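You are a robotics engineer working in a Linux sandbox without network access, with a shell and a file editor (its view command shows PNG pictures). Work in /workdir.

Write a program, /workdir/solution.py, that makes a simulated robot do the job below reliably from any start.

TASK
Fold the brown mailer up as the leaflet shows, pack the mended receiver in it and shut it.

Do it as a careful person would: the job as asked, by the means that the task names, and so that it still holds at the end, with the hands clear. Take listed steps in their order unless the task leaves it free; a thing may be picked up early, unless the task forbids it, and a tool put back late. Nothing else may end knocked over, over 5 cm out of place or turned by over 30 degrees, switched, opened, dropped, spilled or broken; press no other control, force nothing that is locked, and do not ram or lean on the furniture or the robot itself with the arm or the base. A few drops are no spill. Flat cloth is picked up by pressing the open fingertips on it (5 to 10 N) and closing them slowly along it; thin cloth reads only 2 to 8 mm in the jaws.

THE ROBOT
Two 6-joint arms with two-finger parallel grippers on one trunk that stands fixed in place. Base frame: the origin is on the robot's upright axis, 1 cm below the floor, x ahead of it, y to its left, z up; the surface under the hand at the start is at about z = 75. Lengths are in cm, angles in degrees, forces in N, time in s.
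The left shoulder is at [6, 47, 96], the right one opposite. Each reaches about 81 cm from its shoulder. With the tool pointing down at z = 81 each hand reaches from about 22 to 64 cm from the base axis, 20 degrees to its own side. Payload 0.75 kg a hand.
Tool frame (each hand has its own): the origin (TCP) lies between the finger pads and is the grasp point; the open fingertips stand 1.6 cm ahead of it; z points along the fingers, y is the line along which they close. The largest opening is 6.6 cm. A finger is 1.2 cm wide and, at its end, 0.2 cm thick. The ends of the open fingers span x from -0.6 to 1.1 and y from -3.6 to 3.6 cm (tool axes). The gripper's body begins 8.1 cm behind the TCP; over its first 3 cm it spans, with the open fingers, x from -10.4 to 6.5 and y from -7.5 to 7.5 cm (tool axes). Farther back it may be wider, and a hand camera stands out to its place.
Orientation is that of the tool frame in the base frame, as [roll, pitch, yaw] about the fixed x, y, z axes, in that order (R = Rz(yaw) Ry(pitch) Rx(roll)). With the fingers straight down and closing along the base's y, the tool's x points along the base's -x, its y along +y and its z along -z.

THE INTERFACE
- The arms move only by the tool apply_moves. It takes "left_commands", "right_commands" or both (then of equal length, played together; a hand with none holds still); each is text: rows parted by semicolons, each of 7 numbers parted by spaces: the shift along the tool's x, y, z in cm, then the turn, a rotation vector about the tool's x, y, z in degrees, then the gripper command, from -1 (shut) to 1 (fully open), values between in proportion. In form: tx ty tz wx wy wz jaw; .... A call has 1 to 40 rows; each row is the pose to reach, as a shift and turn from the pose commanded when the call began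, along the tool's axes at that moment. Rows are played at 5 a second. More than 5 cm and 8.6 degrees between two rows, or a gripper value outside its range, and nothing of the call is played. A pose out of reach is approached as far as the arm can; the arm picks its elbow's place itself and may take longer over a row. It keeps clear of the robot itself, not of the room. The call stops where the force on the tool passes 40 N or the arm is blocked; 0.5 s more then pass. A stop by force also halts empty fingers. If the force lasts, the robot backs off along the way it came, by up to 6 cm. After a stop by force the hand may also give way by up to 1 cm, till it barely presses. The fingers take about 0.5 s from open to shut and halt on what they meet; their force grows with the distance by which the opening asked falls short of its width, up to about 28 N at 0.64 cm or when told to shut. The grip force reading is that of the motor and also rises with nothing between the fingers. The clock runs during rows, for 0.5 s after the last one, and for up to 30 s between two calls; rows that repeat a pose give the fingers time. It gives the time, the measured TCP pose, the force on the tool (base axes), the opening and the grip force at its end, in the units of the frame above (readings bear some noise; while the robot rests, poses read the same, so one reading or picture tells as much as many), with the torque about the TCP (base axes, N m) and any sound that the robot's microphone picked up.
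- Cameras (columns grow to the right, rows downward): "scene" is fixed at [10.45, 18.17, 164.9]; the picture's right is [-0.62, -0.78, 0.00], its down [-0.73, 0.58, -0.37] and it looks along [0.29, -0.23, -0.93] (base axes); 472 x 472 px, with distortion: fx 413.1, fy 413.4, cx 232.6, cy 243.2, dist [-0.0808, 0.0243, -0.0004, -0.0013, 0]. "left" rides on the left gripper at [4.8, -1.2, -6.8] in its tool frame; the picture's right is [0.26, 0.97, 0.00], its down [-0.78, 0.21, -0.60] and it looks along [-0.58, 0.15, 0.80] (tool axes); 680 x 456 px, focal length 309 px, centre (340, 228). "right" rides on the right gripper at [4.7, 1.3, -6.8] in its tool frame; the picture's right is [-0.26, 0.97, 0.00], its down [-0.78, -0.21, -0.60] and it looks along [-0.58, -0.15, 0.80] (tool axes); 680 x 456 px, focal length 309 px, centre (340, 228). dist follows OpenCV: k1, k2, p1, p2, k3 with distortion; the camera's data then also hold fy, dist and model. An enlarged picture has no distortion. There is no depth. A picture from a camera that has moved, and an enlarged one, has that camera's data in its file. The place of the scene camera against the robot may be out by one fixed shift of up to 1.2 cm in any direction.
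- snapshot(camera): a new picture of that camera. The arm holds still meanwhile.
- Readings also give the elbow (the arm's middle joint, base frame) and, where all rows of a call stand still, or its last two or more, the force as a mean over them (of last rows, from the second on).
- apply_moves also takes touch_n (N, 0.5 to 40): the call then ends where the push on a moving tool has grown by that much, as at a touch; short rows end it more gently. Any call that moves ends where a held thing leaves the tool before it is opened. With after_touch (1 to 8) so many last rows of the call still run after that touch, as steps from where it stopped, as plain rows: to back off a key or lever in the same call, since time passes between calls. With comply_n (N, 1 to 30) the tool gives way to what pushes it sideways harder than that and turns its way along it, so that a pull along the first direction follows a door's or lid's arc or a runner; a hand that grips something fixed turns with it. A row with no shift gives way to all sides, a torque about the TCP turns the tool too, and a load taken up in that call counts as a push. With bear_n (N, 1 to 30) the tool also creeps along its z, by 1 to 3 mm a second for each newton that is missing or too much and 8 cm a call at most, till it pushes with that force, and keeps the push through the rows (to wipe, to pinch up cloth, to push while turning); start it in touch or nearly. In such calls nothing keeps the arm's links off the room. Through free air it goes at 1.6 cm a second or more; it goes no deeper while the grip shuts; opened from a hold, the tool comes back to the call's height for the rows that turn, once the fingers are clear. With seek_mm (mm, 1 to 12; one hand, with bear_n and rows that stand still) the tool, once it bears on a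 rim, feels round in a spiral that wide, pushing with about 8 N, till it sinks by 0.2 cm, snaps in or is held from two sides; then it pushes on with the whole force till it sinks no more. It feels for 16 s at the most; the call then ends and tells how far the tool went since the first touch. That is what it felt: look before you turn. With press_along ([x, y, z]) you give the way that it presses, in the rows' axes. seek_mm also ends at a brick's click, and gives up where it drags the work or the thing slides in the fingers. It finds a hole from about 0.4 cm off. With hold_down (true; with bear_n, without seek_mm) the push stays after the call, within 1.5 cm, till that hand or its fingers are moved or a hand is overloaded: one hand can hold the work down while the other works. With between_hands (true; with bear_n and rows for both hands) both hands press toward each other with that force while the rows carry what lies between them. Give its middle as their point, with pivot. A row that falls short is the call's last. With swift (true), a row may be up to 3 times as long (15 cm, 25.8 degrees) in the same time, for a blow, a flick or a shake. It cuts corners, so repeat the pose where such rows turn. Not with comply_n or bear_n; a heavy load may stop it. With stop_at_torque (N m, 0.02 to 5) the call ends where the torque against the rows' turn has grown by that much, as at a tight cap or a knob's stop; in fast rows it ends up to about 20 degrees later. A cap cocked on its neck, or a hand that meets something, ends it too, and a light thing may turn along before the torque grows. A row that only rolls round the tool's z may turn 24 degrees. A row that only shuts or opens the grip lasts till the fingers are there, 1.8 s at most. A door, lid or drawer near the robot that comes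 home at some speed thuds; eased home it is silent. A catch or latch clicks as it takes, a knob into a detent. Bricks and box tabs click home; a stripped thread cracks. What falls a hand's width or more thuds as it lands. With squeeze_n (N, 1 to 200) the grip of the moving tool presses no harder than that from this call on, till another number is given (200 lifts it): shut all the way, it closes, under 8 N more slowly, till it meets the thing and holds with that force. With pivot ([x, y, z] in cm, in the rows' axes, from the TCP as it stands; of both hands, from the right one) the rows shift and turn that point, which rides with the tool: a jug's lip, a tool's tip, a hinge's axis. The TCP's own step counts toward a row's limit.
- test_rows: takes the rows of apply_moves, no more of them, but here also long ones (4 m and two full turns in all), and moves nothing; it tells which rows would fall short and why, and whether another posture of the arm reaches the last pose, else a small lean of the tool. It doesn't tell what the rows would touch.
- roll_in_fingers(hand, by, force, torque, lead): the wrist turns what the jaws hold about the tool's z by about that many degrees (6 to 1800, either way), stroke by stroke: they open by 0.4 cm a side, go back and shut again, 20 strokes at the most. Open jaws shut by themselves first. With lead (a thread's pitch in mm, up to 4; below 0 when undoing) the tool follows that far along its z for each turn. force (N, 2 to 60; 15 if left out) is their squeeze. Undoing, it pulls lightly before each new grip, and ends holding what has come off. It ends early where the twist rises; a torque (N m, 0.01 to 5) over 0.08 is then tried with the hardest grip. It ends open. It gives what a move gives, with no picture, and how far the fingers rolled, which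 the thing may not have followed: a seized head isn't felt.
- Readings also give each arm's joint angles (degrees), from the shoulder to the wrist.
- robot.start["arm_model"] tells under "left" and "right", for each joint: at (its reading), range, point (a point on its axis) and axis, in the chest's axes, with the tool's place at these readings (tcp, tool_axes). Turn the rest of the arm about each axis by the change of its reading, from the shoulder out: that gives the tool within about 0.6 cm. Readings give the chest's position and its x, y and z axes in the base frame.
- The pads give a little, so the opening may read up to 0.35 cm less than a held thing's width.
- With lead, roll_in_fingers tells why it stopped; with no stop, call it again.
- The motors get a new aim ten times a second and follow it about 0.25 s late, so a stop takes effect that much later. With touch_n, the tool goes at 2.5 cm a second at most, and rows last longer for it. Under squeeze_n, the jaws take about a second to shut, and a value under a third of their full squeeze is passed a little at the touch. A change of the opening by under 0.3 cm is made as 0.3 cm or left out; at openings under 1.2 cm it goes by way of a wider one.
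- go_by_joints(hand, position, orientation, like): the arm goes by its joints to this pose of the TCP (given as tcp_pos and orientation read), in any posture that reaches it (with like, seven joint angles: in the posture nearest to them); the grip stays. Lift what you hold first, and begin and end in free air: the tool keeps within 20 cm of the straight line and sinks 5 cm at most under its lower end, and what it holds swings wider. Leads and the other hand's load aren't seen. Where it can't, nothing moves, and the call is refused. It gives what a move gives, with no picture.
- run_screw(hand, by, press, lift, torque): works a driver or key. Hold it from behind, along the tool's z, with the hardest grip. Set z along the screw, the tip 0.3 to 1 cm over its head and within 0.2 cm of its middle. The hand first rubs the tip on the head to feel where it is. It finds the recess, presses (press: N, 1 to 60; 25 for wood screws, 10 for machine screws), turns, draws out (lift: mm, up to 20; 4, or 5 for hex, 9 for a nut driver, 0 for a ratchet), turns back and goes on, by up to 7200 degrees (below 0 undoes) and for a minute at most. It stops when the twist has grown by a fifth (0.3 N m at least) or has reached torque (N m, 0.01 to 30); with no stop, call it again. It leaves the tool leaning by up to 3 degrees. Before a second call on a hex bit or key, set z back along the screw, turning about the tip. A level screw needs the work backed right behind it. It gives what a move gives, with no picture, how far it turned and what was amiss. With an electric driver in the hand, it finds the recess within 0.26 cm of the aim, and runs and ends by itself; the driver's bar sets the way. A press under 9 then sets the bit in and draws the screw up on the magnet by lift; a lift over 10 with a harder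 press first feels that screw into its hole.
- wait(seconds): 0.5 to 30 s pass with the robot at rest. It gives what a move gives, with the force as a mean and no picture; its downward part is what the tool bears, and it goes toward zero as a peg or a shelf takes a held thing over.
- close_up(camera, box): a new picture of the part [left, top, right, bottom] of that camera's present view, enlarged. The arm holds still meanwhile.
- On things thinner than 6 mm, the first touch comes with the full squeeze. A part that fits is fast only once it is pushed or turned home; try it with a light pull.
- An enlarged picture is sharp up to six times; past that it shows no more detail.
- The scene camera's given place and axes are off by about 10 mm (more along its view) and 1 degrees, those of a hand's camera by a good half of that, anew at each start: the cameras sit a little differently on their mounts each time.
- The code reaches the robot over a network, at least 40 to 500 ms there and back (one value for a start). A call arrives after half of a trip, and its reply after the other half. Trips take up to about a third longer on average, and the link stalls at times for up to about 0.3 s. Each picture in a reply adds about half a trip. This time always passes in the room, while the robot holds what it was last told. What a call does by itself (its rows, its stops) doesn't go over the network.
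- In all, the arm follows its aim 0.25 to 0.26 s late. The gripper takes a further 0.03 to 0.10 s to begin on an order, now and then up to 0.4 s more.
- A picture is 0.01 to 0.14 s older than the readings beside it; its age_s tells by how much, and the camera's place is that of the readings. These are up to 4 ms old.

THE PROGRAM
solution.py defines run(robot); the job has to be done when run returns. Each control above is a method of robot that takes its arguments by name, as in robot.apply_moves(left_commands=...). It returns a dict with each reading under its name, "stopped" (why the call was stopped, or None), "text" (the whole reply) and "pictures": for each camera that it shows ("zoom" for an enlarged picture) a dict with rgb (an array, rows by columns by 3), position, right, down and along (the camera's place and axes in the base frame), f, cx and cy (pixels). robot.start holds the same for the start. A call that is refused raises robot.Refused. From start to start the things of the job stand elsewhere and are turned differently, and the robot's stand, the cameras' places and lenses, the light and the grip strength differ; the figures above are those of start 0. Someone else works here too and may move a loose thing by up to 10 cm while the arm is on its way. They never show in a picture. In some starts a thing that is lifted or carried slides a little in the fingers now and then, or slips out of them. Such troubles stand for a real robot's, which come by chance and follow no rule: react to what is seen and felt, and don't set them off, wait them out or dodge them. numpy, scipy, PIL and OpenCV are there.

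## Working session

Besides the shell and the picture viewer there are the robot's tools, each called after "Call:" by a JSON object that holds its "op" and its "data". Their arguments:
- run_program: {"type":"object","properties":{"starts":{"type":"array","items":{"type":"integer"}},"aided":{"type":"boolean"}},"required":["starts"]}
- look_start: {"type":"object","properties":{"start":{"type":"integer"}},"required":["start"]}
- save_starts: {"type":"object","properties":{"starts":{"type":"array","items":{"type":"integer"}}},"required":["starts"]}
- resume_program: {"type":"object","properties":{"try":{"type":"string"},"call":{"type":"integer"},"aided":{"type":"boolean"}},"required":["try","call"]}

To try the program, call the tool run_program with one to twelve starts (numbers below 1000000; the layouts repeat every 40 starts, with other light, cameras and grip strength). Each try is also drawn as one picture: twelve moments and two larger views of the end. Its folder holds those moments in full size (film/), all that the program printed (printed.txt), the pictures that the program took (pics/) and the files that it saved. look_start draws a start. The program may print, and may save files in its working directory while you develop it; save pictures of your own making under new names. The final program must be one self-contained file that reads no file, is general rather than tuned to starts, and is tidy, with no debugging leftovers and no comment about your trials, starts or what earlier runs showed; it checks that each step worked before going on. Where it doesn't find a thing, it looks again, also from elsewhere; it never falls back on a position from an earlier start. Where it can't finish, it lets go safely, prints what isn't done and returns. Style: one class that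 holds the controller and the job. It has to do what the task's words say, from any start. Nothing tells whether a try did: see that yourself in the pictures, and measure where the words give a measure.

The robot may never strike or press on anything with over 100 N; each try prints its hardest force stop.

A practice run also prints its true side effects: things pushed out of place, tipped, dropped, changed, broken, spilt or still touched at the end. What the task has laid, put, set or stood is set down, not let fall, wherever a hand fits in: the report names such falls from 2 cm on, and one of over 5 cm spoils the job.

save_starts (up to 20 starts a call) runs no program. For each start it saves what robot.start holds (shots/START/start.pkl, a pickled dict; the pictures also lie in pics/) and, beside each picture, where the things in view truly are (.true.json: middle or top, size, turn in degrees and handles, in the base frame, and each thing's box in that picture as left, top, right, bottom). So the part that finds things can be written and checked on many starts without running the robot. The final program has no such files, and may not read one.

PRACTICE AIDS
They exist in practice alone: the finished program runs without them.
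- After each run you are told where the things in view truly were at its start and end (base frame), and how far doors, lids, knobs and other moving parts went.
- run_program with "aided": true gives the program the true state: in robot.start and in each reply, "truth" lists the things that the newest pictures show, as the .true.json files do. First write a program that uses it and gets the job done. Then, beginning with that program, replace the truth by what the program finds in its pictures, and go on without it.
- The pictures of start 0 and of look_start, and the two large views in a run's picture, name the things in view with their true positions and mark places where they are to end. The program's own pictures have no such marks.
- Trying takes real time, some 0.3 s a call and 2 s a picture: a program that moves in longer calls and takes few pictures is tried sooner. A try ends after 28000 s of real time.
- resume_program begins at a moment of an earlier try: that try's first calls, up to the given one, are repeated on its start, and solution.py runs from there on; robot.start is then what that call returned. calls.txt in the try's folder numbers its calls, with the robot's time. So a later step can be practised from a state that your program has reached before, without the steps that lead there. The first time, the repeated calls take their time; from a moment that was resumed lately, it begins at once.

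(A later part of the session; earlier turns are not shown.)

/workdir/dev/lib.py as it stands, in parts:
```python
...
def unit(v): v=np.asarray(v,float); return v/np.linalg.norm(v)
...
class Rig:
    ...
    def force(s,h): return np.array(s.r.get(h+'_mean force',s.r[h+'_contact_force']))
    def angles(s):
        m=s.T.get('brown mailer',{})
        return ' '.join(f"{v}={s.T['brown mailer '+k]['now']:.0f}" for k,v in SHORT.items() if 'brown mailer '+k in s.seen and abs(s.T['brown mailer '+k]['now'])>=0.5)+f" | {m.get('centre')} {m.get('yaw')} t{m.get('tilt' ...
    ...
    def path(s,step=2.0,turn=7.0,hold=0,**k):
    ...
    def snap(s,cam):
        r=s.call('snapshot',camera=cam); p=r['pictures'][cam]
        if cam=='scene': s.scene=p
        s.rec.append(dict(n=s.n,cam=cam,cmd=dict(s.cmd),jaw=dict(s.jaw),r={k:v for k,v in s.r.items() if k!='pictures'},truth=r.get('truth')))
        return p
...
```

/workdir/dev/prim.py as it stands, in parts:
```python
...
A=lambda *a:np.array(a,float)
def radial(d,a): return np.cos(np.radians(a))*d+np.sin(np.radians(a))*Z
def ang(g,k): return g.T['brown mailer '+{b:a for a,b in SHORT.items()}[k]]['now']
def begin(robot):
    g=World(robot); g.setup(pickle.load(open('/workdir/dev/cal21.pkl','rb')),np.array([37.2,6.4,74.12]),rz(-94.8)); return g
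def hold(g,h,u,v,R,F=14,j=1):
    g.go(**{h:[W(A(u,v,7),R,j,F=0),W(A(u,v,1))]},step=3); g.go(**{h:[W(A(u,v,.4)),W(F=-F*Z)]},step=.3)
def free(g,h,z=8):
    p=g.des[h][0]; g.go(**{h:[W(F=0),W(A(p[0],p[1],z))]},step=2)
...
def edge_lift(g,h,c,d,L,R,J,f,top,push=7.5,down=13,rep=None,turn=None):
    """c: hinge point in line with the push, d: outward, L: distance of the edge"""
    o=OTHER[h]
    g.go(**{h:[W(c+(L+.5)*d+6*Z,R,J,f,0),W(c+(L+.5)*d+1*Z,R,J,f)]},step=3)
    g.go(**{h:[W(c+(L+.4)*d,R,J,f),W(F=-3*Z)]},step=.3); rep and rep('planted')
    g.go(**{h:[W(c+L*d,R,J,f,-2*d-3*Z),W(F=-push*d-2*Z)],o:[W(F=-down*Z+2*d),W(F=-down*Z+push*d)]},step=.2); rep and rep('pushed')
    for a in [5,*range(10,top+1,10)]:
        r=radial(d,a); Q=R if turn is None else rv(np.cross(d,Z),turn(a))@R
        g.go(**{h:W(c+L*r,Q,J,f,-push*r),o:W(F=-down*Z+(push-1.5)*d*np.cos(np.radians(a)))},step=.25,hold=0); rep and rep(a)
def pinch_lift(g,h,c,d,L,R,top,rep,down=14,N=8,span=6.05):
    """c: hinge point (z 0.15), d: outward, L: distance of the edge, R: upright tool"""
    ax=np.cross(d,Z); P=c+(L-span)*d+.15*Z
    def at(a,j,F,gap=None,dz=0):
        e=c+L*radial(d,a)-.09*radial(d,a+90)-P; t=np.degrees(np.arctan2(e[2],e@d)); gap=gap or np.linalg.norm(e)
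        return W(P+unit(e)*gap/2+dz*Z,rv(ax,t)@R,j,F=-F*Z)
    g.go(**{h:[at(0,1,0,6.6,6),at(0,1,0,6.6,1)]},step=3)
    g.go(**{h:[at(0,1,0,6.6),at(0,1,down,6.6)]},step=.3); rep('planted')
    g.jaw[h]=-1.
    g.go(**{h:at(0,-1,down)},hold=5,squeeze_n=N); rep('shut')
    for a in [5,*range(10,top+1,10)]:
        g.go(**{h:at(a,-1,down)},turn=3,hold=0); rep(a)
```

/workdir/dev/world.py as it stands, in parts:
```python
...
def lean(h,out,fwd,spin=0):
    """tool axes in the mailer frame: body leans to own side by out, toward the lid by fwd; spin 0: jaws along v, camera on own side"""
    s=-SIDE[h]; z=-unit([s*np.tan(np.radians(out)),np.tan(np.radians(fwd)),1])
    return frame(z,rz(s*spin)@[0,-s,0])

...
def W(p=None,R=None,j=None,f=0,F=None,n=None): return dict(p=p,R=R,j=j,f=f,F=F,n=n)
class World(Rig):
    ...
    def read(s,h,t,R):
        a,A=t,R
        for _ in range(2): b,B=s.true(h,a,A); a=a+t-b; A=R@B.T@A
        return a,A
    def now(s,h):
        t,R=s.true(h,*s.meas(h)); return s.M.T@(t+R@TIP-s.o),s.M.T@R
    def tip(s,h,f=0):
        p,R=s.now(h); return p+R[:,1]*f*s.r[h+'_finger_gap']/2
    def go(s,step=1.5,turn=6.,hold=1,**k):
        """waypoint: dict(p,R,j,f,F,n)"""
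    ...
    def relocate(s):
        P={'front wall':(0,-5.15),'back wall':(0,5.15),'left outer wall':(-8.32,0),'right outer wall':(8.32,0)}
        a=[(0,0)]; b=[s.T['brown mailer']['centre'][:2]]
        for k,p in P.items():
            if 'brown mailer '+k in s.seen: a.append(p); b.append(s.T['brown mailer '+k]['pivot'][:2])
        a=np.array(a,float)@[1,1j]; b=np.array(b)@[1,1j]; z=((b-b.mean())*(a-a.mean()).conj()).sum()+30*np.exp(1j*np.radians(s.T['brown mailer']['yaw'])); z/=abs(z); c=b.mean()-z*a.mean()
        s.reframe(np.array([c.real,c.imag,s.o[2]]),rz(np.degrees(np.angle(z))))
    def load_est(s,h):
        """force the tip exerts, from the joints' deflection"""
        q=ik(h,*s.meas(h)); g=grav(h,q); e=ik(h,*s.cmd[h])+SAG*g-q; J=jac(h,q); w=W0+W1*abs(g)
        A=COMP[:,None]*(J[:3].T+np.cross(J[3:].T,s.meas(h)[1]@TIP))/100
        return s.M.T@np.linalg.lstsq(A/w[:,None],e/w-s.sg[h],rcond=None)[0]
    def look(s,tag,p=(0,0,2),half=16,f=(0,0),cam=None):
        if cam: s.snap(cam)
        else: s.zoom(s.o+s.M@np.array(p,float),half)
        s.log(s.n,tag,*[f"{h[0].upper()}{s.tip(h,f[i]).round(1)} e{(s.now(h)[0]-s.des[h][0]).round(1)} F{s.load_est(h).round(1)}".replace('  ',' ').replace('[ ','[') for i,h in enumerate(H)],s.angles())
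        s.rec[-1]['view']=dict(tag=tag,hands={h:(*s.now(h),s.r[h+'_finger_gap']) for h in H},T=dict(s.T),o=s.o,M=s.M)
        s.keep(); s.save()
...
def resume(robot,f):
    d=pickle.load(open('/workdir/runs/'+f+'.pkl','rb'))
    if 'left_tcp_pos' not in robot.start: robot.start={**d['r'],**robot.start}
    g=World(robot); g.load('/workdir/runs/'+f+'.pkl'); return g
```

Call:
{"op": "resume_program", "data": {"try": "020_start21", "call": 10, "aided": true}}

```text
start 21: the program ran to its end; ended at 39 s after 12 calls; force stops 0; side effects: post box right side is still touched; picture: runs/022_start21/film.png
truly, at the start (base frame, cm): brown mailer middle [37.2, 6.4, 74.3], turned -95.0 degrees; mended receiver middle [53.9, -18.9, 75.3], turned -1.0 degrees; brown mailer inside top [37.6, 6.4, 74.4], turned -95.0 degrees; brown mailer left front ear middle [30.4, 17.2, 74.3], turned to -0.0 degrees (shut 90.0, open 0.0); brown mailer left outer wall middle [38.1, 17.4, 74.3], turned to -0.0 degrees (shut 90.0, open 0.0); brown mailer front wall middle [29.4, 7.1, 74.3], turned to 0.0 degrees (shut 90.0, open 0.0); brown mailer left wall top middle [38.4, 20.3, 74.3], turned to -0.0 degrees (shut 90.0, open 0.0); brown mailer left inner wall middle [38.6, 23.2, 74.3], turned to -0.0 degrees (shut 90.0, open 0.0); brown mailer left back ear middle [45.7, 15.9, 74.3], turned to 0.0 degrees (shut 90.0, open 0.0); brown mailer back wall middle [45.0, 5.7, 74.3], turned to -0.0 degrees (shut 90.0, open 0.0); brown mailer right front ear middle [28.7, -3.1, 74.3], turned to -0.0 degrees (shut 90.0, open 0.0); brown mailer right outer wall middle [36.3, -4.6, 74.3], turned to -0.0 degrees (shut 90.0, open 0.0); brown mailer right inner wall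 middle [35.8, -10.4, 74.3], turned to -0.0 degrees (shut 90.0, open 0.0); brown mailer right wall top middle [36.0, -7.5, 74.3], turned to -0.0 degrees (shut 90.0, open 0.0); brown mailer left lid wing middle [53.4, 14.2, 74.3], turned to 0.0 degrees (shut 90.0, open 0.0); brown mailer right back ear middle [44.0, -4.4, 74.3], turned to 0.0 degrees (shut 90.0, open 0.0)
truly, at the end (base frame, cm): brown mailer middle [36.5, 0.5, 74.3], turned -90.0 degrees; mended receiver middle [53.9, -18.9, 75.3], turned -1.0 degrees; brown mailer right back ear middle [44.2, -9.7, 74.3], turned to 0.1 degrees (shut 90.0, open 0.0); brown mailer right outer wall middle [36.5, -10.5, 74.3], turned to -0.0 degrees (shut 90.0, open 0.0); brown mailer right wall top middle [36.5, -13.5, 74.3], turned to 0.6 degrees (shut 90.0, open 0.0); brown mailer right inner wall middle [36.5, -16.4, 74.3], turned to -0.0 degrees (shut 90.0, open 0.0); brown mailer left outer wall middle [36.5, 11.5, 74.3], turned to -0.0 degrees (shut 90.0, open 0.0); brown mailer left wall top middle [36.5, 14.5, 74.3], turned to 0.3 degrees (shut 90.0, open 0.0); brown mailer left inner wall middle [36.5, 17.4, 74.3], turned to -0.0 degrees (shut 90.0, open 0.0); brown mailer back wall middle [44.3, 0.5, 74.3], turned to 0.2 degrees (shut 90.0, open 0.0); brown mailer left front ear middle [28.8, 10.7, 74.3], turned to 0.0 degrees (shut 90.0, open 0.0); brown mailer right lid wing middle [52.0, -8.6, 74.3], turned to 0.0 degrees (shut 90.0, open 0.0); brown mailer right front ear middle [28.9, -9.7, 74.3], turned to 0.1 degrees (shut 90.0, open 0.0); brown mailer left back ear middle [44.1, 10.7, 74.3], turned to 0.0 degrees (shut 90.0, open 0.0); brown mailer lid middle [51.9, 0.5, 74.3], turned to -0.3 degrees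 (shut 90.0, open 0.0); brown mailer front wall middle [28.7, 0.5, 74.3], turned to 0.0 degrees (shut 90.0, open 0.0)
truly, parts that move: brown mailer left front ear turns from 90 (shut) to 0 (open) degrees: -0 at the start, -0 to -0 on the way, 0 at the end; brown mailer left outer wall turns from 90 (shut) to 0 (open) degrees: -0 at the start, -0 to -0 on the way, -0 at the end; brown mailer front wall turns from 90 (shut) to 0 (open) degrees: 0 at the start, 0 to 0 on the way, 0 at the end; brown mailer left wall top turns from 90 (shut) to 0 (open) degrees: -0 at the start, -0 to 0.3 on the way, 0.3 at the end; brown mailer left inner wall turns from 90 (shut) to 0 (open) degrees: -0 at the start, -0 to -0 on the way, -0 at the end; brown mailer left back ear turns from 90 (shut) to 0 (open) degrees: 0 at the start, 0 to 0 on the way, 0 at the end; brown mailer back wall turns from 90 (shut) to 0 (open) degrees: -0 at the start, -0 to 8.4 on the way, 0.2 at the end; brown mailer right front ear turns from 90 (shut) to 0 (open) degrees: -0 at the start, -0 to 0.1 on the way, 0.1 at the end
```

```bash
cd /workdir; ./show 3 480
```

```text
runs/022_start21
12 start L[-11.8  0.1  7.4] e[0.2 0. 0.1] F[-1.5 -0.8 5.4] R[11.8 -0.  7.4] e[-0. -0.  0.1] F[0.5 -0.3 1.1] RT=1 | [35.8, 0.7, 74.3] -90.0 t0
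planted [9.42 3.96 0.23] [ 9.42 10.54 -0.02] 6.59 0.2 [ 2.   1.2 22.1] RT=1 | [35.8, 0.7, 74.3] -90.0 t0 27.9
shut [9.46 4.03 0.25] [ 9.47 10.19  0.01] 6.16 6.6 [8.47 7.81 6.92] RT=1 | [35.9, 0.7, 74.3] -90.0 t0 29.7
5 [9.48 3.99 0.26] [ 9.52 10.14  0.46] 6.15 6.5 [4.6 4.8 6.7] BW=5 rbe=3 RT=1 | [35.9, 0.7, 74.3] -90.0 t0 31.2
10 [9.51 4.   0.26] [ 9.57 10.07  0.87] 6.1 6.0 [9.1 9.2 7.1] BW=8 rbe=7 RT=1 | [35.9, 0.6, 74.3] -91.0 t0 32.7
20 [9.6  4.07 0.3 ] [9.59 8.66 1.42] 4.73 0.0 [0.2 2.6 8.5] BW=0 RT=1 LID=-1 | [36.0, 0.6, 74.3] -91.0 t0 34.3
30 [9.88 5.23 0.5 ] [9.87 6.81 1.12] 1.69 0.0 [0.4 1.1 0.8] RT=1 | [36.5, 0.5, 74.3] -90.0 t0 36.3
40 [10.11  5.99  0.39] [10.11  5.99  0.39] 0.0 5.6 [ 4.3  5.8 -2.5] RT=1 | [36.5, 0.5, 74.3] -90.0 t0 37.5
50 [10.08  5.71  0.36] [10.08  5.71  0.36] 0.0 4.8 [-0.3 -0.1  8. ] RT=1 | [36.5, 0.5, 74.3] -90.0 t0 38.7
22 50 L[-11.1 -0.7  7.4] e[0.2 0.1 0.1] F[-1.4 -0.7 5.3] R[10.1 5.7 0.4] e[0.7 -0.6 -1.7] F[-0.6 0.1 0.3] RT=1 | [36.5, 0.5, 74.3] -90.0 t0
```

```bash
cd /workdir; sed -i 's/for a in \[5,\*range(10,top+1,10)\]:\n        g.go(\*\*{h:at/XX/' dev/prim.py; python3 - <<'E'
s=open('/workdir/dev/prim.py').read()
s=s.replace("""    for a in [5,*range(10,top+1,10)]:
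        g.go(**{h:at(""","""    for a in [5,10,13,16,20,25,*range(30,top+1,10)]:
        g.go(**{h:at(""")
open('/workdir/dev/prim.py','w').write(s)
E
cat > solution.py <<'E'
import sys; sys.path.insert(0,'/workdir/dev')
from prim import *
def run(robot):
    g=resume(robot,'020_start21/state10'); g.look('start'); g.relocate()
    def rep(t): g.log(t,g.tip('right',1),g.tip('right',-1),g.r['right_finger_gap'],g.r['right_grip_force'],g.force('right'),g.angles())
    pinch_lift(g,'right',A(9.0,5.15,.15),V,5.05,lean('right',0,0),50,rep,17,12)
    g.look('50',f=(0,1))
    g.go(right=[W(j=1),W(F=0),W(g.des['right'][0]+5*Z)]); rep('free'); g.look('free'); g.relocate()
    pinch_lift(g,'right',A(4,-5.15,.15),-V,5.3,lean('right',0,0),50,rep,17,12)
    g.look('50',f=(0,1))
    g.go(right=[W(j=1),W(F=0),W(g.des['right'][0]+5*Z)]); rep('free'); g.look('free'); g.relocate()
E
```

```text
(no output)
```

Call:
{"op": "resume_program", "data": {"try": "020_start21", "call": 10, "aided": true}}

```text
start 21: the program ran to its end; ended at 80 s after 32 calls; force stops 0; side effects: none; picture: runs/023_start21/film.png
truly, at the start (base frame, cm): brown mailer middle [37.2, 6.4, 74.3], turned -95.0 degrees; mended receiver middle [53.9, -18.9, 75.3], turned -1.0 degrees; brown mailer inside top [37.6, 6.4, 74.4], turned -95.0 degrees; brown mailer left front ear middle [30.4, 17.2, 74.3], turned to -0.0 degrees (shut 90.0, open 0.0); brown mailer left outer wall middle [38.1, 17.4, 74.3], turned to -0.0 degrees (shut 90.0, open 0.0); brown mailer front wall middle [29.4, 7.1, 74.3], turned to 0.0 degrees (shut 90.0, open 0.0); brown mailer left wall top middle [38.4, 20.3, 74.3], turned to -0.0 degrees (shut 90.0, open 0.0); brown mailer left inner wall middle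 [38.6, 23.2, 74.3], turned to -0.0 degrees (shut 90.0, open 0.0); brown mailer left back ear middle [45.7, 15.9, 74.3], turned to 0.0 degrees (shut 90.0, open 0.0); brown mailer back wall middle [45.0, 5.7, 74.3], turned to -0.0 degrees (shut 90.0, open 0.0); brown mailer right front ear middle [28.7, -3.1, 74.3], turned to -0.0 degrees (shut 90.0, open 0.0); brown mailer right outer wall middle [36.3, -4.6, 74.3], turned to -0.0 degrees (shut 90.0, open 0.0); brown mailer right inner wall middle [35.8, -10.4, 74.3], turned to -0.0 degrees (shut 90.0, open 0.0); brown mailer right wall top middle [36.0, -7.5, 74.3], turned to -0.0 degrees (shut 90.0, open 0.0); brown mailer left lid wing middle [53.4, 14.2, 74.3], turned to 0.0 degrees (shut 90.0, open 0.0); brown mailer right back ear middle [44.0, -4.4, 74.3], turned to 0.0 degrees (shut 90.0, open 0.0)
truly, at the end (base frame, cm): brown mailer middle [36.0, 1.2, 74.3], turned -91.0 degrees; mended receiver middle [53.9, -18.9, 75.3], turned -1.0 degrees; brown mailer inside top [36.4, 1.1, 74.4], turned -91.0 degrees; brown mailer left outer wall middle [36.3, 12.2, 74.3], turned to 0.3 degrees (shut 90.0, open 0.0); brown mailer left wall top middle [36.4, 15.1, 74.3], turned to 0.3 degrees (shut 90.0, open 0.0); brown mailer front wall middle [28.3, 1.3, 74.6], turned to 7.1 degrees (shut 90.0, open 0.0); brown mailer right front ear middle [28.2, -8.9, 74.6], turned to 0.1 degrees (shut 90.0, open 0.0); brown mailer left inner wall middle [36.4, 18.0, 74.3], turned to -0.0 degrees (shut 90.0, open 0.0); brown mailer left front ear middle [28.6, 11.5, 74.6], turned to 0.0 degrees (shut 90.0, open 0.0); brown mailer right outer wall middle [35.8, -9.8, 74.3], turned to 0.1 degrees (shut 90.0, open 0.0); brown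 mailer left back ear middle [43.9, 11.2, 74.3], turned to 0.1 degrees (shut 90.0, open 0.0); brown mailer right wall top middle [35.7, -12.8, 74.3], turned to 0.5 degrees (shut 90.0, open 0.0); brown mailer right inner wall middle [35.7, -15.7, 74.3], turned to 0.0 degrees (shut 90.0, open 0.0); brown mailer back wall middle [43.9, 1.0, 74.3], turned to -0.0 degrees (shut 90.0, open 0.0); brown mailer right back ear middle [43.5, -9.2, 74.3], turned to 0.1 degrees (shut 90.0, open 0.0); brown mailer left lid wing middle [51.8, 9.9, 74.3], turned to 0.0 degrees (shut 90.0, open 0.0)
truly, parts that move: brown mailer left front ear turns from 90 (shut) to 0 (open) degrees: -0 at the start, -0 to -0 on the way, 0 at the end; brown mailer left outer wall turns from 90 (shut) to 0 (open) degrees: -0 at the start, -0 to 0.3 on the way, 0.3 at the end; brown mailer front wall turns from 90 (shut) to 0 (open) degrees: 0 at the start, 0 to 25.1 on the way, 7.1 at the end; brown mailer left wall top turns from 90 (shut) to 0 (open) degrees: -0 at the start, -0 to 0.3 on the way, 0.3 at the end; brown mailer left inner wall turns from 90 (shut) to 0 (open) degrees: -0 at the start, -0 to -0 on the way, -0 at the end; brown mailer left back ear turns from 90 (shut) to 0 (open) degrees: 0 at the start, 0 to 0.1 on the way, 0.1 at the end; brown mailer back wall turns from 90 (shut) to 0 (open) degrees: -0 at the start, -0 to 12.1 on the way, -0 at the end; brown mailer right front ear turns from 90 (shut) to 0 (open) degrees: -0 at the start, -0 to 0.1 on the way, 0.1 at the end
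```

```bash
cd /workdir; ./show 3 480
```

```text
runs/023_start21
12 start L[-11.8  0.1  7.4] e[0.2 0. 0.1] F[-1.5 -0.8 5.4] R[11.8 -0.  7.4] e[-0. -0.  0.1] F[0.5 -0.3 1.1] RT=1 | [35.8, 0.7, 74.3] -90.0 t0
planted [9.04 4.01 0.23] [ 9.03 10.6  -0.02] 6.59 0.0 [-0.5 -0.4 22.8] RT=1 | [35.8, 0.7, 74.3] -90.0 t0
shut [9.05 4.16 0.22] [ 9.04 10.25 -0.02] 6.1 11.5 [6.2  5.68 9.15] RT=1 | [36.0, 0.7, 74.3] -90.0 t0
5 [9.09 4.14 0.24] [ 9.14 10.22  0.41] 6.08 9.9 [9.8 9.9 8.8] BW=5 rbe=2 RT=1 | [36.0, 0.7, 74.3] -91.0 t0
10 [9.16 4.06 0.26] [ 9.25 10.09  0.86] 6.06 11.6 [8.7 8.8 9.5] BW=9 rbe=3 RT=1 | [36.0, 0.6, 74.3] -91.0 t0
13 [9.19 4.03 0.28] [ 9.29 10.    1.13] 6.03 10.7 [ 9.5 10.   9.5] BW=12 rbe=5 RT=1 | [36.0, 0.6, 74.3] -91.0 t0
16 [9.26 4.58 0.31] [9.23 7.48 0.82] 2.94 0.2 [-0.1  2.7  5.5] RT=1 | [36.3, 0.5, 74.3] -90.0 t0
20 [9.39 6.04 0.34] [9.39 6.04 0.34] 0.0 18.5 [1.3 1.3 2.6] RT=1 | [37.1, 0.5, 74.3] -89.0 t0
25 [9.56 6.19 0.3 ] [9.56 6.19 0.3 ] 0.0 17.7 [4.2 6.5 5.8] RT=1 | [37.1, 0.5, 74.3] -89.0 t0
30 [9.53 6.17 0.33] [9.53 6.17 0.33] 0.0 18.0 [6.3 9.6 1.4] RT=1 | [37.1, 0.5, 74.3] -89.0 t0
40 [9.73 6.   0.35] [9.73 6.   0.35] 0.0 18.1 [ 6.   6.6 -0.2] RT=1 | [37.0, 0.3, 74.3] -89.0 t0
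50 [9.84 5.73 0.36] [9.84 5.73 0.36] 0.0 18.1 [1.8 1.7 7.5] RT=1 | [36.9, 0.3, 74.3] -90.0 t0
25 50 L[-11.1 -0.7  7.4] e[0.2 0.1 0.1] F[-1.3 -0.7 5.3] R[9.8 5.7 0.4] e[0.8 -0.6 -1.8] F[0. -0.8 -1. ] RT=1 | [36.9, 0.3, 74.3] -90.0 t0
free [8.86 3.49 5.2 ] [8.82 8.52 9.45] 6.58 0.0 [ 0.9 -0.3 -5. ] RT=1 | [36.0, 0.4, 74.3] -91.0 t0
27 free L[-11.1 -0.7  7.4] e[0.2 0.1 0.1] F[-1.3 -0.7 5.4] R[8.8 6. 7.3] e[-0.2 -0.3 0.2] F[-1.3 1.9 2.5] RT=1 | [36.0, 0.4, 74.3] -91.0 t0
planted [  4.17 -10.94  -0.03] [ 4.22 -4.37  0.25] 6.57 0.0 [-1.5 -0.3 23.4] RT=1 | [36.0, 0.4, 74.3] -91.0 t0
shut [  4.18 -10.43  -0.03] [ 4.21 -4.43  0.23] 6.01 11.1 [-5.43 -8.81 26.54] RT=1 | [35.9, 0.4, 74.3] -91.0 t0
5 [  4.18 -10.45   0.46] [ 4.2  -4.46  0.27] 5.99 11.3 [-6.2 -9.8 21. ] FW=5 RT=1 | [35.9, 0.4, 74.3] -91.0 t0
10 [  4.17 -10.37   0.88] [ 4.2  -4.44  0.25] 5.96 10.0 [ -9.  -12.3  24.3] FW=10 RT=1 | [35.9, 0.4, 74.3] -91.0 t0
13 [  4.17 -10.31   1.21] [ 4.2  -4.44  0.26] 5.95 11.6 [ -6.5 -12.2  23.9] FW=14 RT=1 | [35.9, 0.4, 74.3] -91.0 t0
16 [  4.16 -10.26   1.44] [ 4.2  -4.44  0.26] 5.94 11.1 [ -8.  -11.9  25.1] FW=16 RT=1 | [35.9, 0.4, 74.3] -91.0 t0
20 [  4.16 -10.15   1.8 ] [ 4.2  -4.44  0.27] 5.91 9.8 [ -8.3 -12.4  24.5] FW=20 RT=1 | [35.9, 0.4, 74.3] -91.0 t0
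25 [ 4.12 -9.97  2.2 ] [ 4.16 -4.43  0.27] 5.87 10.9 [ -8.5 -12.7  25.2] FW=25 RT=1 | [36.0, 0.4, 74.3] -91.0 t0
30 [ 4.33 -6.4   0.55] [ 4.34 -5.79  0.29] 0.66 0.1 [2.7 1.4 7.9] FW=7 RT=1 | [35.0, 0.3, 74.3] -92.0 t0
40 [ 4.46 -6.3   0.26] [ 4.46 -6.3   0.26] 0.0 1.6 [-5.4 -8.6  7.6] FW=7 RT=1 | [34.7, 0.2, 74.3] -92.0 t0
50 [ 4.35 -6.23  0.31] [ 4.35 -6.23  0.31] 0.0 1.4 [ -9.1 -11.5   6.9] FW=7 RT=1 | [34.8, 0.3, 74.3] -92.0 t0
40 50 L[-11.5 -1.  7.4] e[0.1 0.1 0.1] F[-1.3 -0.8 5.6] R[4.4 -6.2 0.3] e[0.4 0.3 -1.9] F[-0.9 0.3 -2.9] FW=7 RT=1 | [34.8, 0.3, 74.3] -92.0 t0
free [ 3.95 -8.89  9.8 ] [ 3.96 -4.03  5.36] 6.59 0.1 [ 1.9  2.4 -4.6] FW=7 RT=0 | [36.0, 1.2, 74.3] -91.0 t0
42 free L[-11.5 -1.  7.4] e[0.1 0.1 0.1] F[-1.1 -0.7 5.6] R[4. -6.5 7.6] e[-0.  0.1 0.4] F[-0.5 0.2 -2.4] FW=7 RT=0 | [36.0, 1.2, 74.3] -91.0 t0
```

```bash
cd /workdir; cut -c1-100 runs/012*/log.txt | grep -v held; cat > solution.py <<'E'
import sys; sys.path.insert(0,'/workdir/dev')
from prim import *
def run(robot):
    g=resume(robot,'023_start21/state42'); g.look('start'); g.relocate()
    def rep(t): g.log(t,g.tip('right',1),g.tip('right',-1),g.r['right_finger_gap'],g.r['right_grip_force'],g.r['right_torque'],ang(g,'FW'))
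    pinch_lift(g,'right',A(4,-5.15,.15),-V,5.3,lean('right',0,0),60,rep,17,12)
    g.look('50',f=(0,1))
    g.go(right=[W(j=1),W(F=0),W(g.des['right'][0]+5*Z)]); rep('free'); g.look('free'); g.relocate()
E
```

```text
22 [11.92  7.32  1.93] [-3.29 -0.02  3.4 ] 23.5 35.8
32 [11.74  7.33  2.3 ] [-2.79  0.16 -1.94] 28.8 37.2
42 [11.2   7.34  3.13] [-1.88  0.37  0.91] 40.9 38.6
52 [10.65  7.32  3.69] [ 0.44 -0.61  4.94] 50.4 40.0
36 edge L[-2.1 5.3 0.4] e[-0.1 0.3 -0.1] F[0.5  0. -11.9] R[10.7 7.3 3.7] e[0.1 -0.1 0. ] F[0.4 -0.6
released [11.72  7.19  4.11] [ 1.15 -0.58 -1.13] 21.4 41.1
waited [11.72  7.19  4.12] [ 1.11 -0.56 -1.14] 21.4 46.7
under [11.27  7.44  0.43] [-1.44  0.9  -0.98] 21.4 49.9
60 [9.86 7.39 3.32] [-2.28  1.37  0.18] 56.5 52.1
  released [11.56  7.22  0.99] [ 0.9  -0.76 -2.89] 26.0 53.7
75 [8.87 7.55 3.49] [ 2.78 -2.31 -5.41] 71.5 56.1
  released [11.56  7.06  0.9 ] [ 3.99 -2.84 -3.84] 34.2 57.9
90 [8.02 7.74 3.78] [-1.7   0.46 -2.92] 86.0 60.6
  released [11.41  7.32  1.08] [ 0.33 -0.14 -0.44] 42.0 62.7
105 [7.05 7.52 3.57] [ 3.2  -2.5  -4.25] 101.7 65.9
  released [11.49  7.33  0.78] [-2.82  1.96 -0.87] 50.6 68.1
120 [6.25 7.59 3.47] [-1.52  0.38 -2.68] 114.7 71.7
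  released [11.63  7.27  1.  ] [-2.59  1.73 -0.65] 58.1 74.1
135 [5.28 7.59 2.76] [ 0.82 -0.9  -2.68] 134.1 78.1
  released [11.56  7.35  0.82] [ 2.44 -1.95 -2.42] 69.1 80.8
150 [4.63 7.56 2.02] [ 0.39 -0.54 -2.19] 150.7 85.2
  released [11.56  7.08  0.99] [ 5.94 -4.14 -2.44] 78.1 88.0
waited [11.57  7.07  0.98] [ 6.17 -4.29 -2.51] 78.1 108.6
57 end L[-2.1 5.3 0.4] e[-0.1 0.3 -0.1] F[0.4 -0. -11.9] R[11.6 7.1 1. ] e[0.1 -0.3 -0.1] F[6.2 -4.3
```

Call:
{"op": "resume_program", "data": {"try": "023_start21", "call": 42, "aided": true}}

```text
start 21: the program crashed; ended at 102 s after 15 calls; force stops 0; side effects: post box front is still touched; picture: runs/024_start21/film.png
truly, at the start (base frame, cm): brown mailer middle [37.2, 6.4, 74.3], turned -95.0 degrees; mended receiver middle [53.9, -18.9, 75.3], turned -1.0 degrees; brown mailer inside top [37.6, 6.4, 74.4], turned -95.0 degrees; brown mailer left front ear middle [30.4, 17.2, 74.3], turned to -0.0 degrees (shut 90.0, open 0.0); brown mailer left outer wall middle [38.1, 17.4, 74.3], turned to -0.0 degrees (shut 90.0, open 0.0); brown mailer front wall middle [29.4, 7.1, 74.3], turned to 0.0 degrees (shut 90.0, open 0.0); brown mailer left wall top middle [38.4, 20.3, 74.3], turned to -0.0 degrees (shut 90.0, open 0.0); brown mailer left inner wall middle [38.6, 23.2, 74.3], turned to -0.0 degrees (shut 90.0, open 0.0); brown mailer left back ear middle [45.7, 15.9, 74.3], turned to 0.0 degrees (shut 90.0, open 0.0); brown mailer back wall middle [45.0, 5.7, 74.3], turned to -0.0 degrees (shut 90.0, open 0.0); brown mailer right front ear middle [28.7, -3.1, 74.3], turned to -0.0 degrees (shut 90.0, open 0.0); brown mailer right outer wall middle [36.3, -4.6, 74.3], turned to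 -0.0 degrees (shut 90.0, open 0.0); brown mailer right inner wall middle [35.8, -10.4, 74.3], turned to -0.0 degrees (shut 90.0, open 0.0); brown mailer right wall top middle [36.0, -7.5, 74.3], turned to -0.0 degrees (shut 90.0, open 0.0); brown mailer left lid wing middle [53.4, 14.2, 74.3], turned to 0.0 degrees (shut 90.0, open 0.0); brown mailer right back ear middle [44.0, -4.4, 74.3], turned to 0.0 degrees (shut 90.0, open 0.0)
truly, at the end (base frame, cm): brown mailer middle [36.4, 1.4, 74.3], turned -93.0 degrees; mended receiver middle [53.9, -18.9, 75.3], turned -1.0 degrees; brown mailer inside top [36.8, 1.3, 74.4], turned -93.0 degrees; brown mailer front wall middle [29.7, 1.7, 76.4], turned to 53.1 degrees (shut 90.0, open 0.0); brown mailer right front ear middle [29.3, -8.5, 76.3], turned to 0.1 degrees (shut 90.0, open 0.0); brown mailer left front ear middle [30.3, 11.9, 76.3], turned to 0.0 degrees (shut 90.0, open 0.0); brown mailer left outer wall middle [37.0, 12.4, 74.3], turned to 0.3 degrees (shut 90.0, open 0.0); brown mailer left wall top middle [37.2, 15.3, 74.3], turned to 0.3 degrees (shut 90.0, open 0.0); brown mailer right outer wall middle [35.9, -9.6, 74.3], turned to 0.1 degrees (shut 90.0, open 0.0); brown mailer left inner wall middle [37.3, 18.2, 74.3], turned to 0.0 degrees (shut 90.0, open 0.0); brown mailer right wall top middle [35.7, -12.6, 74.3], turned to 0.5 degrees (shut 90.0, open 0.0); brown mailer left back ear middle [44.6, 11.2, 74.3], turned to 0.1 degrees (shut 90.0, open 0.0); brown mailer back wall middle [44.3, 1.0, 74.3], turned to -0.0 degrees (shut 90.0, open 0.0); brown mailer right inner wall middle [35.6, -15.5, 74.3], turned to 0.0 degrees (shut 90.0, open 0.0); brown mailer right back ear middle [43.6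, -9.2, 74.3], turned to 0.1 degrees (shut 90.0, open 0.0); brown mailer left lid wing middle [52.4, 9.7, 74.3], turned to 0.0 degrees (shut 90.0, open 0.0)
truly, parts that move: brown mailer left front ear turns from 90 (shut) to 0 (open) degrees: -0 at the start, -0 to -0 on the way, 0 at the end; brown mailer left outer wall turns from 90 (shut) to 0 (open) degrees: -0 at the start, -0 to 0.3 on the way, 0.3 at the end; brown mailer front wall turns from 90 (shut) to 0 (open) degrees: 0 at the start, 0 to 53.1 on the way, 53.1 at the end; brown mailer left wall top turns from 90 (shut) to 0 (open) degrees: -0 at the start, -0 to 0.3 on the way, 0.3 at the end; brown mailer left inner wall turns from 90 (shut) to 0 (open) degrees: -0 at the start, -0 to -0 on the way, 0 at the end; brown mailer left back ear turns from 90 (shut) to 0 (open) degrees: 0 at the start, 0 to 0.1 on the way, 0.1 at the end; brown mailer back wall turns from 90 (shut) to 0 (open) degrees: -0 at the start, -0 to 12.1 on the way, -0 at the end; brown mailer right front ear turns from 90 (shut) to 0 (open) degrees: -0 at the start, -0 to 0.1 on the way, 0.1 at the end
Traceback (most recent call last):
  File "solution.py", line 6, in run
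    pinch_lift(g,'right',A(4,-5.15,.15),-V,5.3,lean('right',0,0),60,rep,17,12)
    ~~~~~~~~~~^^^^^^^^^^^^^^^^^^^^^^^^^^^^^^^^^^^^^^^^^^^^^^^^^^^^^^^^^^^^^^^^
  File "/workdir/dev/prim.py", line 52, in pinch_lift
    g.go(**{h:at(a,-1,down)},turn=3,hold=0); rep(a)
    ~~~~^^^^^^^^^^^^^^^^^^^^^^^^^^^^^^^^^^^
  File "/workdir/dev/world.py", line 85, in go
    return s.play(out,**k)
           ~~~~~~^^^^^^^^^
  File "/workdir/dev/lib.py", line 52, in play
    if any('out of reach' in l for l in extra): s.save(); raise RuntimeError('short')
                                                          ^^^^^^^^^^^^^^^^^^^^^^^^^^^
RuntimeError: short
```

```bash
cd /workdir; ./show 3 480
```

```text
runs/024_start21
44 start L[-11.5 -1.  7.4] e[0.1 0.1 0.1] F[-1.1 -0.7 5.6] R[4. -6.5 7.6] e[-0.  0.1 0.4] F[-0.5 0.2 -2.4] FW=7 RT=0 | [36.0, 1.2, 74.3] -91.0 t0
  clearance 45 -0.1 right dummy/dummy
planted [  4.14 -11.    -0.07] [ 4.13 -4.42  0.24] 6.59 0.2 [0.01, -0.8, -0.01] 7.1
shut [  4.2  -10.4   -0.04] [ 4.15 -4.51  0.23] 5.89 10.9 [0.09, -0.68, 0.0] 7.3
5 [  4.19 -10.4    0.42] [ 4.15 -4.52  0.24] 5.88 10.2 [0.0, -0.77, 0.07] 12.3
10 [  4.17 -10.33   0.87] [ 4.13 -4.52  0.24] 5.84 10.3 [0.03, -0.82, 0.05] 17.5
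13 [  4.19 -10.28   1.13] [ 4.15 -4.53  0.25] 5.82 10.6 [-0.16, -0.85, 0.05] 20.3
16 [  4.16 -10.21   1.38] [ 4.14 -4.53  0.24] 5.8 11.3 [-0.21, -0.82, 0.04] 23.3
20 [  4.14 -10.09   1.74] [ 4.12 -4.51  0.26] 5.77 11.1 [-0.18, -0.81, -0.03] 27.4
25 [ 4.11 -9.91  2.18] [ 4.11 -4.53  0.27] 5.71 10.4 [-0.27, -0.65, 0.08] 32.6
30 [ 3.98 -9.7   2.56] [ 3.99 -4.58  0.29] 5.6 11.2 [-0.4, -0.4, 0.08] 37.0
40 [ 3.78 -9.26  3.03] [ 3.74 -5.09  0.31] 4.98 10.9 [-0.14, -0.44, -0.02] 42.2
50 [ 3.57 -8.64  3.65] [ 3.56 -4.97  0.38] 4.91 10.9 [-0.1, -0.44, -0.01] 50.8
  !! 57 None ['right hand out of reach, approached as far as the arm can: row 3 (row 3: joint 2 at its end (1 is at the shoulder); short by 0.5 cm and 4.0 degrees)']
           ~~~~~~^^^^^^^^^
  File "/workdir/dev/lib.py", line 52, in play
    if any('out of reach' in l for l in extra): s.save(); raise RuntimeError('short')
                                                          ^^^^^^^^^^^^^^^^^^^^^^^^^^^
RuntimeError: short
```

```bash
cd /workdir; python3 - <<'E'
s=open('/workdir/dev/prim.py').read()
s=s[:s.index('def pinch_lift')]+'''def pinch_lift(g,h,c,d,L,R,top,down=16,N=9,span=6.05):
    """c: hinge point (z 0.15), d: outward, L: distance of the edge, R: upright tool"""
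    ax=np.cross(d,Z); P=c+(L-span)*d+.15*Z
    def at(a,F,gap=None,dz=0,less=0):
        e=c+L*radial(d,a)-.09*radial(d,a+90)-P; t=np.degrees(np.arctan2(e[2],e@d)); gap=gap or np.linalg.norm(e)
        return W(P+unit(e)*gap/2+dz*Z,rv(ax,t)@R,(gap-less)/3.3-1,F=-F*Z)
    g.go(**{h:[at(0,0,6.6,5),at(0,0,6.6,1)]},step=3)
    for i in range(4):
        g.go(**{h:[at(0,0,6.6),at(0,down,6.6)]},step=.3)
        g.go(**{h:at(0,down,less=.8)},hold=4,squeeze_n=N); gap=g.r[h+'_finger_gap']; grip=g.r[h+'_grip_force']
        g.go(**{h:[at(a,down,less=span-gap+.6) for a in range(10,top+1,10)]},turn=4.5,hold=0)
        ok=g.r[h+'_grip_force']>4; g.log(' pinch',gap,grip,g.r[h+'_finger_gap'],g.r[h+'_grip_force'],g.angles())
        g.go(**{h:[at(top,3,6.6),at(top,0,6.6,1.5),at(0,0,6.6,4)]},squeeze_n=200); g.log('  free',g.angles())
        if ok: return True
        g.snap(h); g.relocate(); g.go(**{h:at(0,0,6.6,1)})
'''
open('/workdir/dev/prim.py','w').write(s)
E
cat > solution.py <<'E'
import sys; sys.path.insert(0,'/workdir/dev')
from prim import *
def run(robot):
    g=resume(robot,'020_start21/state10'); g.go(left=W(A(-20,0,14))); g.look('start'); g.relocate()
    pinch_lift(g,'right',A(9.0,5.15,.15),V,5.05,lean('right',0,0),40); g.look('BW'); g.relocate()
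    g.go(right=W(A(12,0,8)),step=3)
    pinch_lift(g,'right',A(4,-5.15,.15),-V,5.3,lean('right',0,0),40); g.look('FW'); g.relocate()
    g.go(right=W(A(12,0,8)),step=3)
    pinch_lift(g,'right',A(13.97,-2.5,.15),U,5.36,lean('right',0,0,-90),40,span=6.25); g.look('RI'); g.relocate()
    g.go(right=W(A(22,0,14)),step=3)
    pinch_lift(g,'left',A(-13.97,-2.5,.15),-U,5.36,lean('left',0,0,-90),40,span=6.25); g.look('LI'); g.relocate()
E
```

```text
(no output)
```

Call:
{"op": "resume_program", "data": {"try": "020_start21", "call": 10, "aided": true}}

```text
start 21: the program ran to its end; ended at 124 s after 48 calls; force stops 0; side effects: none; picture: runs/025_start21/film.png
truly, at the start (base frame, cm): brown mailer middle [37.2, 6.4, 74.3], turned -95.0 degrees; mended receiver middle [53.9, -18.9, 75.3], turned -1.0 degrees; brown mailer inside top [37.6, 6.4, 74.4], turned -95.0 degrees; brown mailer left front ear middle [30.4, 17.2, 74.3], turned to -0.0 degrees (shut 90.0, open 0.0); brown mailer left outer wall middle [38.1, 17.4, 74.3], turned to -0.0 degrees (shut 90.0, open 0.0); brown mailer front wall middle [29.4, 7.1, 74.3], turned to 0.0 degrees (shut 90.0, open 0.0); brown mailer left wall top middle [38.4, 20.3, 74.3], turned to -0.0 degrees (shut 90.0, open 0.0); brown mailer left inner wall middle [38.6, 23.2, 74.3], turned to -0.0 degrees (shut 90.0, open 0.0); brown mailer left back ear middle [45.7, 15.9, 74.3], turned to 0.0 degrees (shut 90.0, open 0.0); brown mailer back wall middle [45.0, 5.7, 74.3], turned to -0.0 degrees (shut 90.0, open 0.0); brown mailer right front ear middle [28.7, -3.1, 74.3], turned to -0.0 degrees (shut 90.0, open 0.0); brown mailer right outer wall middle [36.3, -4.6, 74.3], turned to -0.0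 degrees (shut 90.0, open 0.0); brown mailer right inner wall middle [35.8, -10.4, 74.3], turned to -0.0 degrees (shut 90.0, open 0.0); brown mailer right wall top middle [36.0, -7.5, 74.3], turned to -0.0 degrees (shut 90.0, open 0.0); brown mailer left lid wing middle [53.4, 14.2, 74.3], turned to 0.0 degrees (shut 90.0, open 0.0); brown mailer right back ear middle [44.0, -4.4, 74.3], turned to 0.0 degrees (shut 90.0, open 0.0)
truly, at the end (base frame, cm): brown mailer middle [36.0, 0.5, 74.3], turned -93.0 degrees; mended receiver middle [53.9, -18.9, 75.3], turned -1.0 degrees; brown mailer inside top [36.4, 0.4, 74.4], turned -93.0 degrees; brown mailer left inner wall middle [37.0, 17.3, 74.7], turned to 9.8 degrees (shut 90.0, open 0.0); brown mailer left wall top middle [36.8, 14.4, 74.3], turned to 0.3 degrees (shut 90.0, open 0.0); brown mailer left outer wall middle [36.6, 11.5, 74.3], turned to -0.0 degrees (shut 90.0, open 0.0); brown mailer left front ear middle [29.1, 11.1, 75.2], turned to 0.0 degrees (shut 90.0, open 0.0); brown mailer left back ear middle [44.2, 10.2, 74.7], turned to 0.0 degrees (shut 90.0, open 0.0); brown mailer right inner wall middle [35.0, -16.3, 74.7], turned to 10.2 degrees (shut 90.0, open 0.0); brown mailer right wall top middle [35.2, -13.5, 74.3], turned to 0.2 degrees (shut 90.0, open 0.0); brown mailer front wall middle [28.4, 0.9, 75.2], turned to 20.7 degrees (shut 90.0, open 0.0); brown mailer right outer wall middle [35.4, -10.5, 74.3], turned to -0.0 degrees (shut 90.0, open 0.0); brown mailer left lid wing middle [51.9, 8.7, 75.9], turned to 0.7 degrees (shut 90.0, open 0.0); brown mailer right back ear middle [43.0, -10.2, 74.7], turned to -0.6 degrees (shut 90.0, open 0.0); brown mailer back wall middle [43.8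, 0.0, 74.7], turned to 9.4 degrees (shut 90.0, open 0.0); brown mailer right front ear middle [27.9, -9.3, 75.2], turned to 0.2 degrees (shut 90.0, open 0.0)
truly, parts that move: brown mailer left front ear turns from 90 (shut) to 0 (open) degrees: -0 at the start, -0 to -0 on the way, 0 at the end; brown mailer left outer wall turns from 90 (shut) to 0 (open) degrees: -0 at the start, -0.1 to 0.1 on the way, -0 at the end; brown mailer front wall turns from 90 (shut) to 0 (open) degrees: 0 at the start, 0 to 49.9 on the way, 20.7 at the end; brown mailer left wall top turns from 90 (shut) to 0 (open) degrees: -0 at the start, -0 to 9.7 on the way, 0.3 at the end; brown mailer left inner wall turns from 90 (shut) to 0 (open) degrees: -0 at the start, -0 to 31 on the way, 9.8 at the end; brown mailer left back ear turns from 90 (shut) to 0 (open) degrees: 0 at the start, 0 to 0 on the way, 0 at the end; brown mailer back wall turns from 90 (shut) to 0 (open) degrees: -0 at the start, -0 to 37.3 on the way, 9.4 at the end; brown mailer right front ear turns from 90 (shut) to 0 (open) degrees: -0 at the start, -0 to 0.2 on the way, 0.2 at the end
```

```bash
cd /workdir; ./show 3 480
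```

```text
runs/025_start21
13 start L[-20.1 -0.1 13.8] e[-0.1 -0.1 -0.2] F[-1.1 -1.2 -2.8] R[11.8 -0.1 7.4] e[-0.1 -0.  0.1] F[0.8 -0.4 1.3] RT=1 | [35.8, 0.7, 74.3] -90.0 t0
 pinch 6.01 8.6 5.19 0.1 BW=0 RT=1 LID=-1 | [36.0, 0.6, 74.3] -91.0 t0
  free RT=1 LID=-1 | [36.0, 0.6, 74.3] -91.0 t0
 pinch 5.94 9.1 4.91 0.1 BW=2 RT=1 LID=-1 | [36.1, 0.5, 74.3] -92.0 t0
  free BW=2 RT=1 LID=-1 | [36.0, 0.5, 74.3] -92.0 t0
 pinch 5.73 7.2 5.22 4.5 BW=37 rbe=12 RT=1 LID=-1 | [36.0, 0.3, 74.3] -92.0 t0
  free BW=8 rbe=-1 RT=1 LID=-1 | [35.8, 0.3, 74.3] -92.0 t0
31 BW L[-19.5 -1.7 13.8] e[-0.1 -0.1 -0.2] F[-0.9 -1.2 -3. ] R[9.1 7.5 4.2] e[0.1 0. 0. ] F[0.1 -0.2 1.3] BW=8 rbe=-1 RT=1 LID=-1 | [35.8, 0.3, 74.3] -92.0 t0
 pinch 5.95 9.0 5.07 0.1 FW=10 BW=8 rbe=-1 RT=1 LID=-1 | [35.8, 0.3, 74.3] -92.0 t0
  free FW=10 BW=9 rbe=-1 RT=1 LID=-1 | [35.9, 0.4, 74.3] -92.0 t0
 pinch 5.95 8.4 5.54 8.4 FW=50 BW=9 rbe=-1 RT=1 LID=-1 | [36.0, 0.4, 74.3] -93.0 t0
  free FW=21 BW=9 rbe=-1 RT=1 LID=-1 | [36.1, 0.5, 74.3] -93.0 t0
44 FW L[-19.7 -1.7 13.8] e[-0.1 -0.1 -0.2] F[-0.9 -1.2 -3.1] R[4. -7.7 4.3] e[0. -0.  0.1] F[0.2 -0.2 1.7] FW=21 BW=9 rbe=-1 RT=1 LID=-1 | [36.1, 0.5, 74.3] -93.0 t0
 pinch 6.02 7.3 5.75 7.5 FW=21 BW=9 rbe=-1 RT=9 RI=32 | [36.0, 0.5, 74.3] -92.0 t0
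  free FW=21 BW=9 rbe=-1 RI=10 | [36.1, 0.8, 74.3] -92.0 t0
51 RI L[-19.6 -2.1 13.8] e[-0.1 -0.1 -0.2] F[-0.9 -1.2 -3.1] R[16.4 -2.5 4.2] e[0.1 0. 0. ] F[0.6 -0.6 3.2] FW=21 BW=9 rbe=-1 RI=10 | [36.1, 0.8, 74.3] -92.0 t0
 pinch 6.02 8.5 5.75 7.7 FW=21 BW=9 rbe=-1 LT=10 LI=31 RI=10 lw=1 | [36.0, 0.6, 74.3] -93.0 t0
  free FW=21 BW=9 rbe=-1 LI=10 RI=10 lw=1 | [36.0, 0.5, 74.3] -93.0 t0
58 LI L[-16.5 -2.4  4.1] e[-0.1 0.1 -0.1] F[-0.8 -1.1 5.7] R[21.9 0.1 14.1] e[-0.1 0.1 0.1] F[-0.1 0.2 -2.1] FW=21 BW=9 rbe=-1 LI=10 RI=10 lw=1 | [36.0, 0.5, 74.3] -93.0 t0
```

```bash
cd /workdir; cat > solution.py <<'E'
import sys; sys.path.insert(0,'/workdir/dev')
from prim import *
def run(robot):
    g=resume(robot,'025_start21/state58'); g.look('start'); g.relocate()
    free(g,'left',8); hold(g,'left',1,2.5,lean('left',42,0),13,-1)
    B=lean('right',0,-10,-180); f=-1; d=-V; c=A(4,-5.15,.15); J=1
    def arc(a,r,F=0,R=B,j=J): return W(c+r*radial(d,a)-.15*radial(d,a+90),R,j,f,-F*radial(d,a))
    def edge(a,F): return W(c+5.3*radial(d,a)-.15*radial(d,a+90)+1.4*B[:,2],B,1,f,-F*radial(d,a))
    def rep(t): g.log(t,g.now('right')[0]-g.des['right'][0],g.load_est('right'),ang(g,'FW'),g.T['brown mailer']['tilt'])
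    g.go(right=[W(A(12,-4,12),lean('right',10,0,-120),1),W(c+5.8*d+6*Z,B,1,f),W(c+5.6*d+.5*Z,B,1,f)],step=2)
    for a in (21,30,40,50,60,70,80,90,100,110):
        g.go(right=edge(a,3 if a<45 else 0),step=.4); rep(a)
    g.look('110',f=(0,f))
    g.go(right=[edge(a,0) for a in (90,70,50,40)]); rep('rel')
    free(g,'right',9); B=lean('right',25,-10)
    g.go(right=[W(A(12,-4,10),lean('right',20,0,-90),-1),W(A(10,-8,8),B),arc(55,7.5,0,B,-1),arc(30,5,0,B,-1)],step=2,turn=8)
    for a in (120,150,165):
        g.go(right=[arc(b,4.4,0,B,-1) for b in range(45,a+1,15)],step=.7); rep(a)
        g.look('held',f=(0,f))
        if a==165:
            g.go(right=[arc(173,4.4,0,B,-1),W(F=-8*Z)],step=.7); rep('pressed'); g.look('held',f=(0,f))
        g.go(right=[arc(b,4.4,0,B,-1) for b in range(a,44,-15)],step=1.5); rep('  released')
    g.look('end',f=(0,f))
    g.go(right=[arc(60,8,0,B,-1),arc(120,8,0,B,-1),arc(120,4.4,0,B,-1)])
    for a in (75,60,45):
        g.go(right=[arc(b,4.4,0,B,-1) for b in range(105,a-1,-15)],step=.7); rep(f'back {a}')
        g.go(right=[arc(b,4.4,0,B,-1) for b in range(a,121,15)],step=1.5); rep('  released')
E
```

```text
(no output)
```

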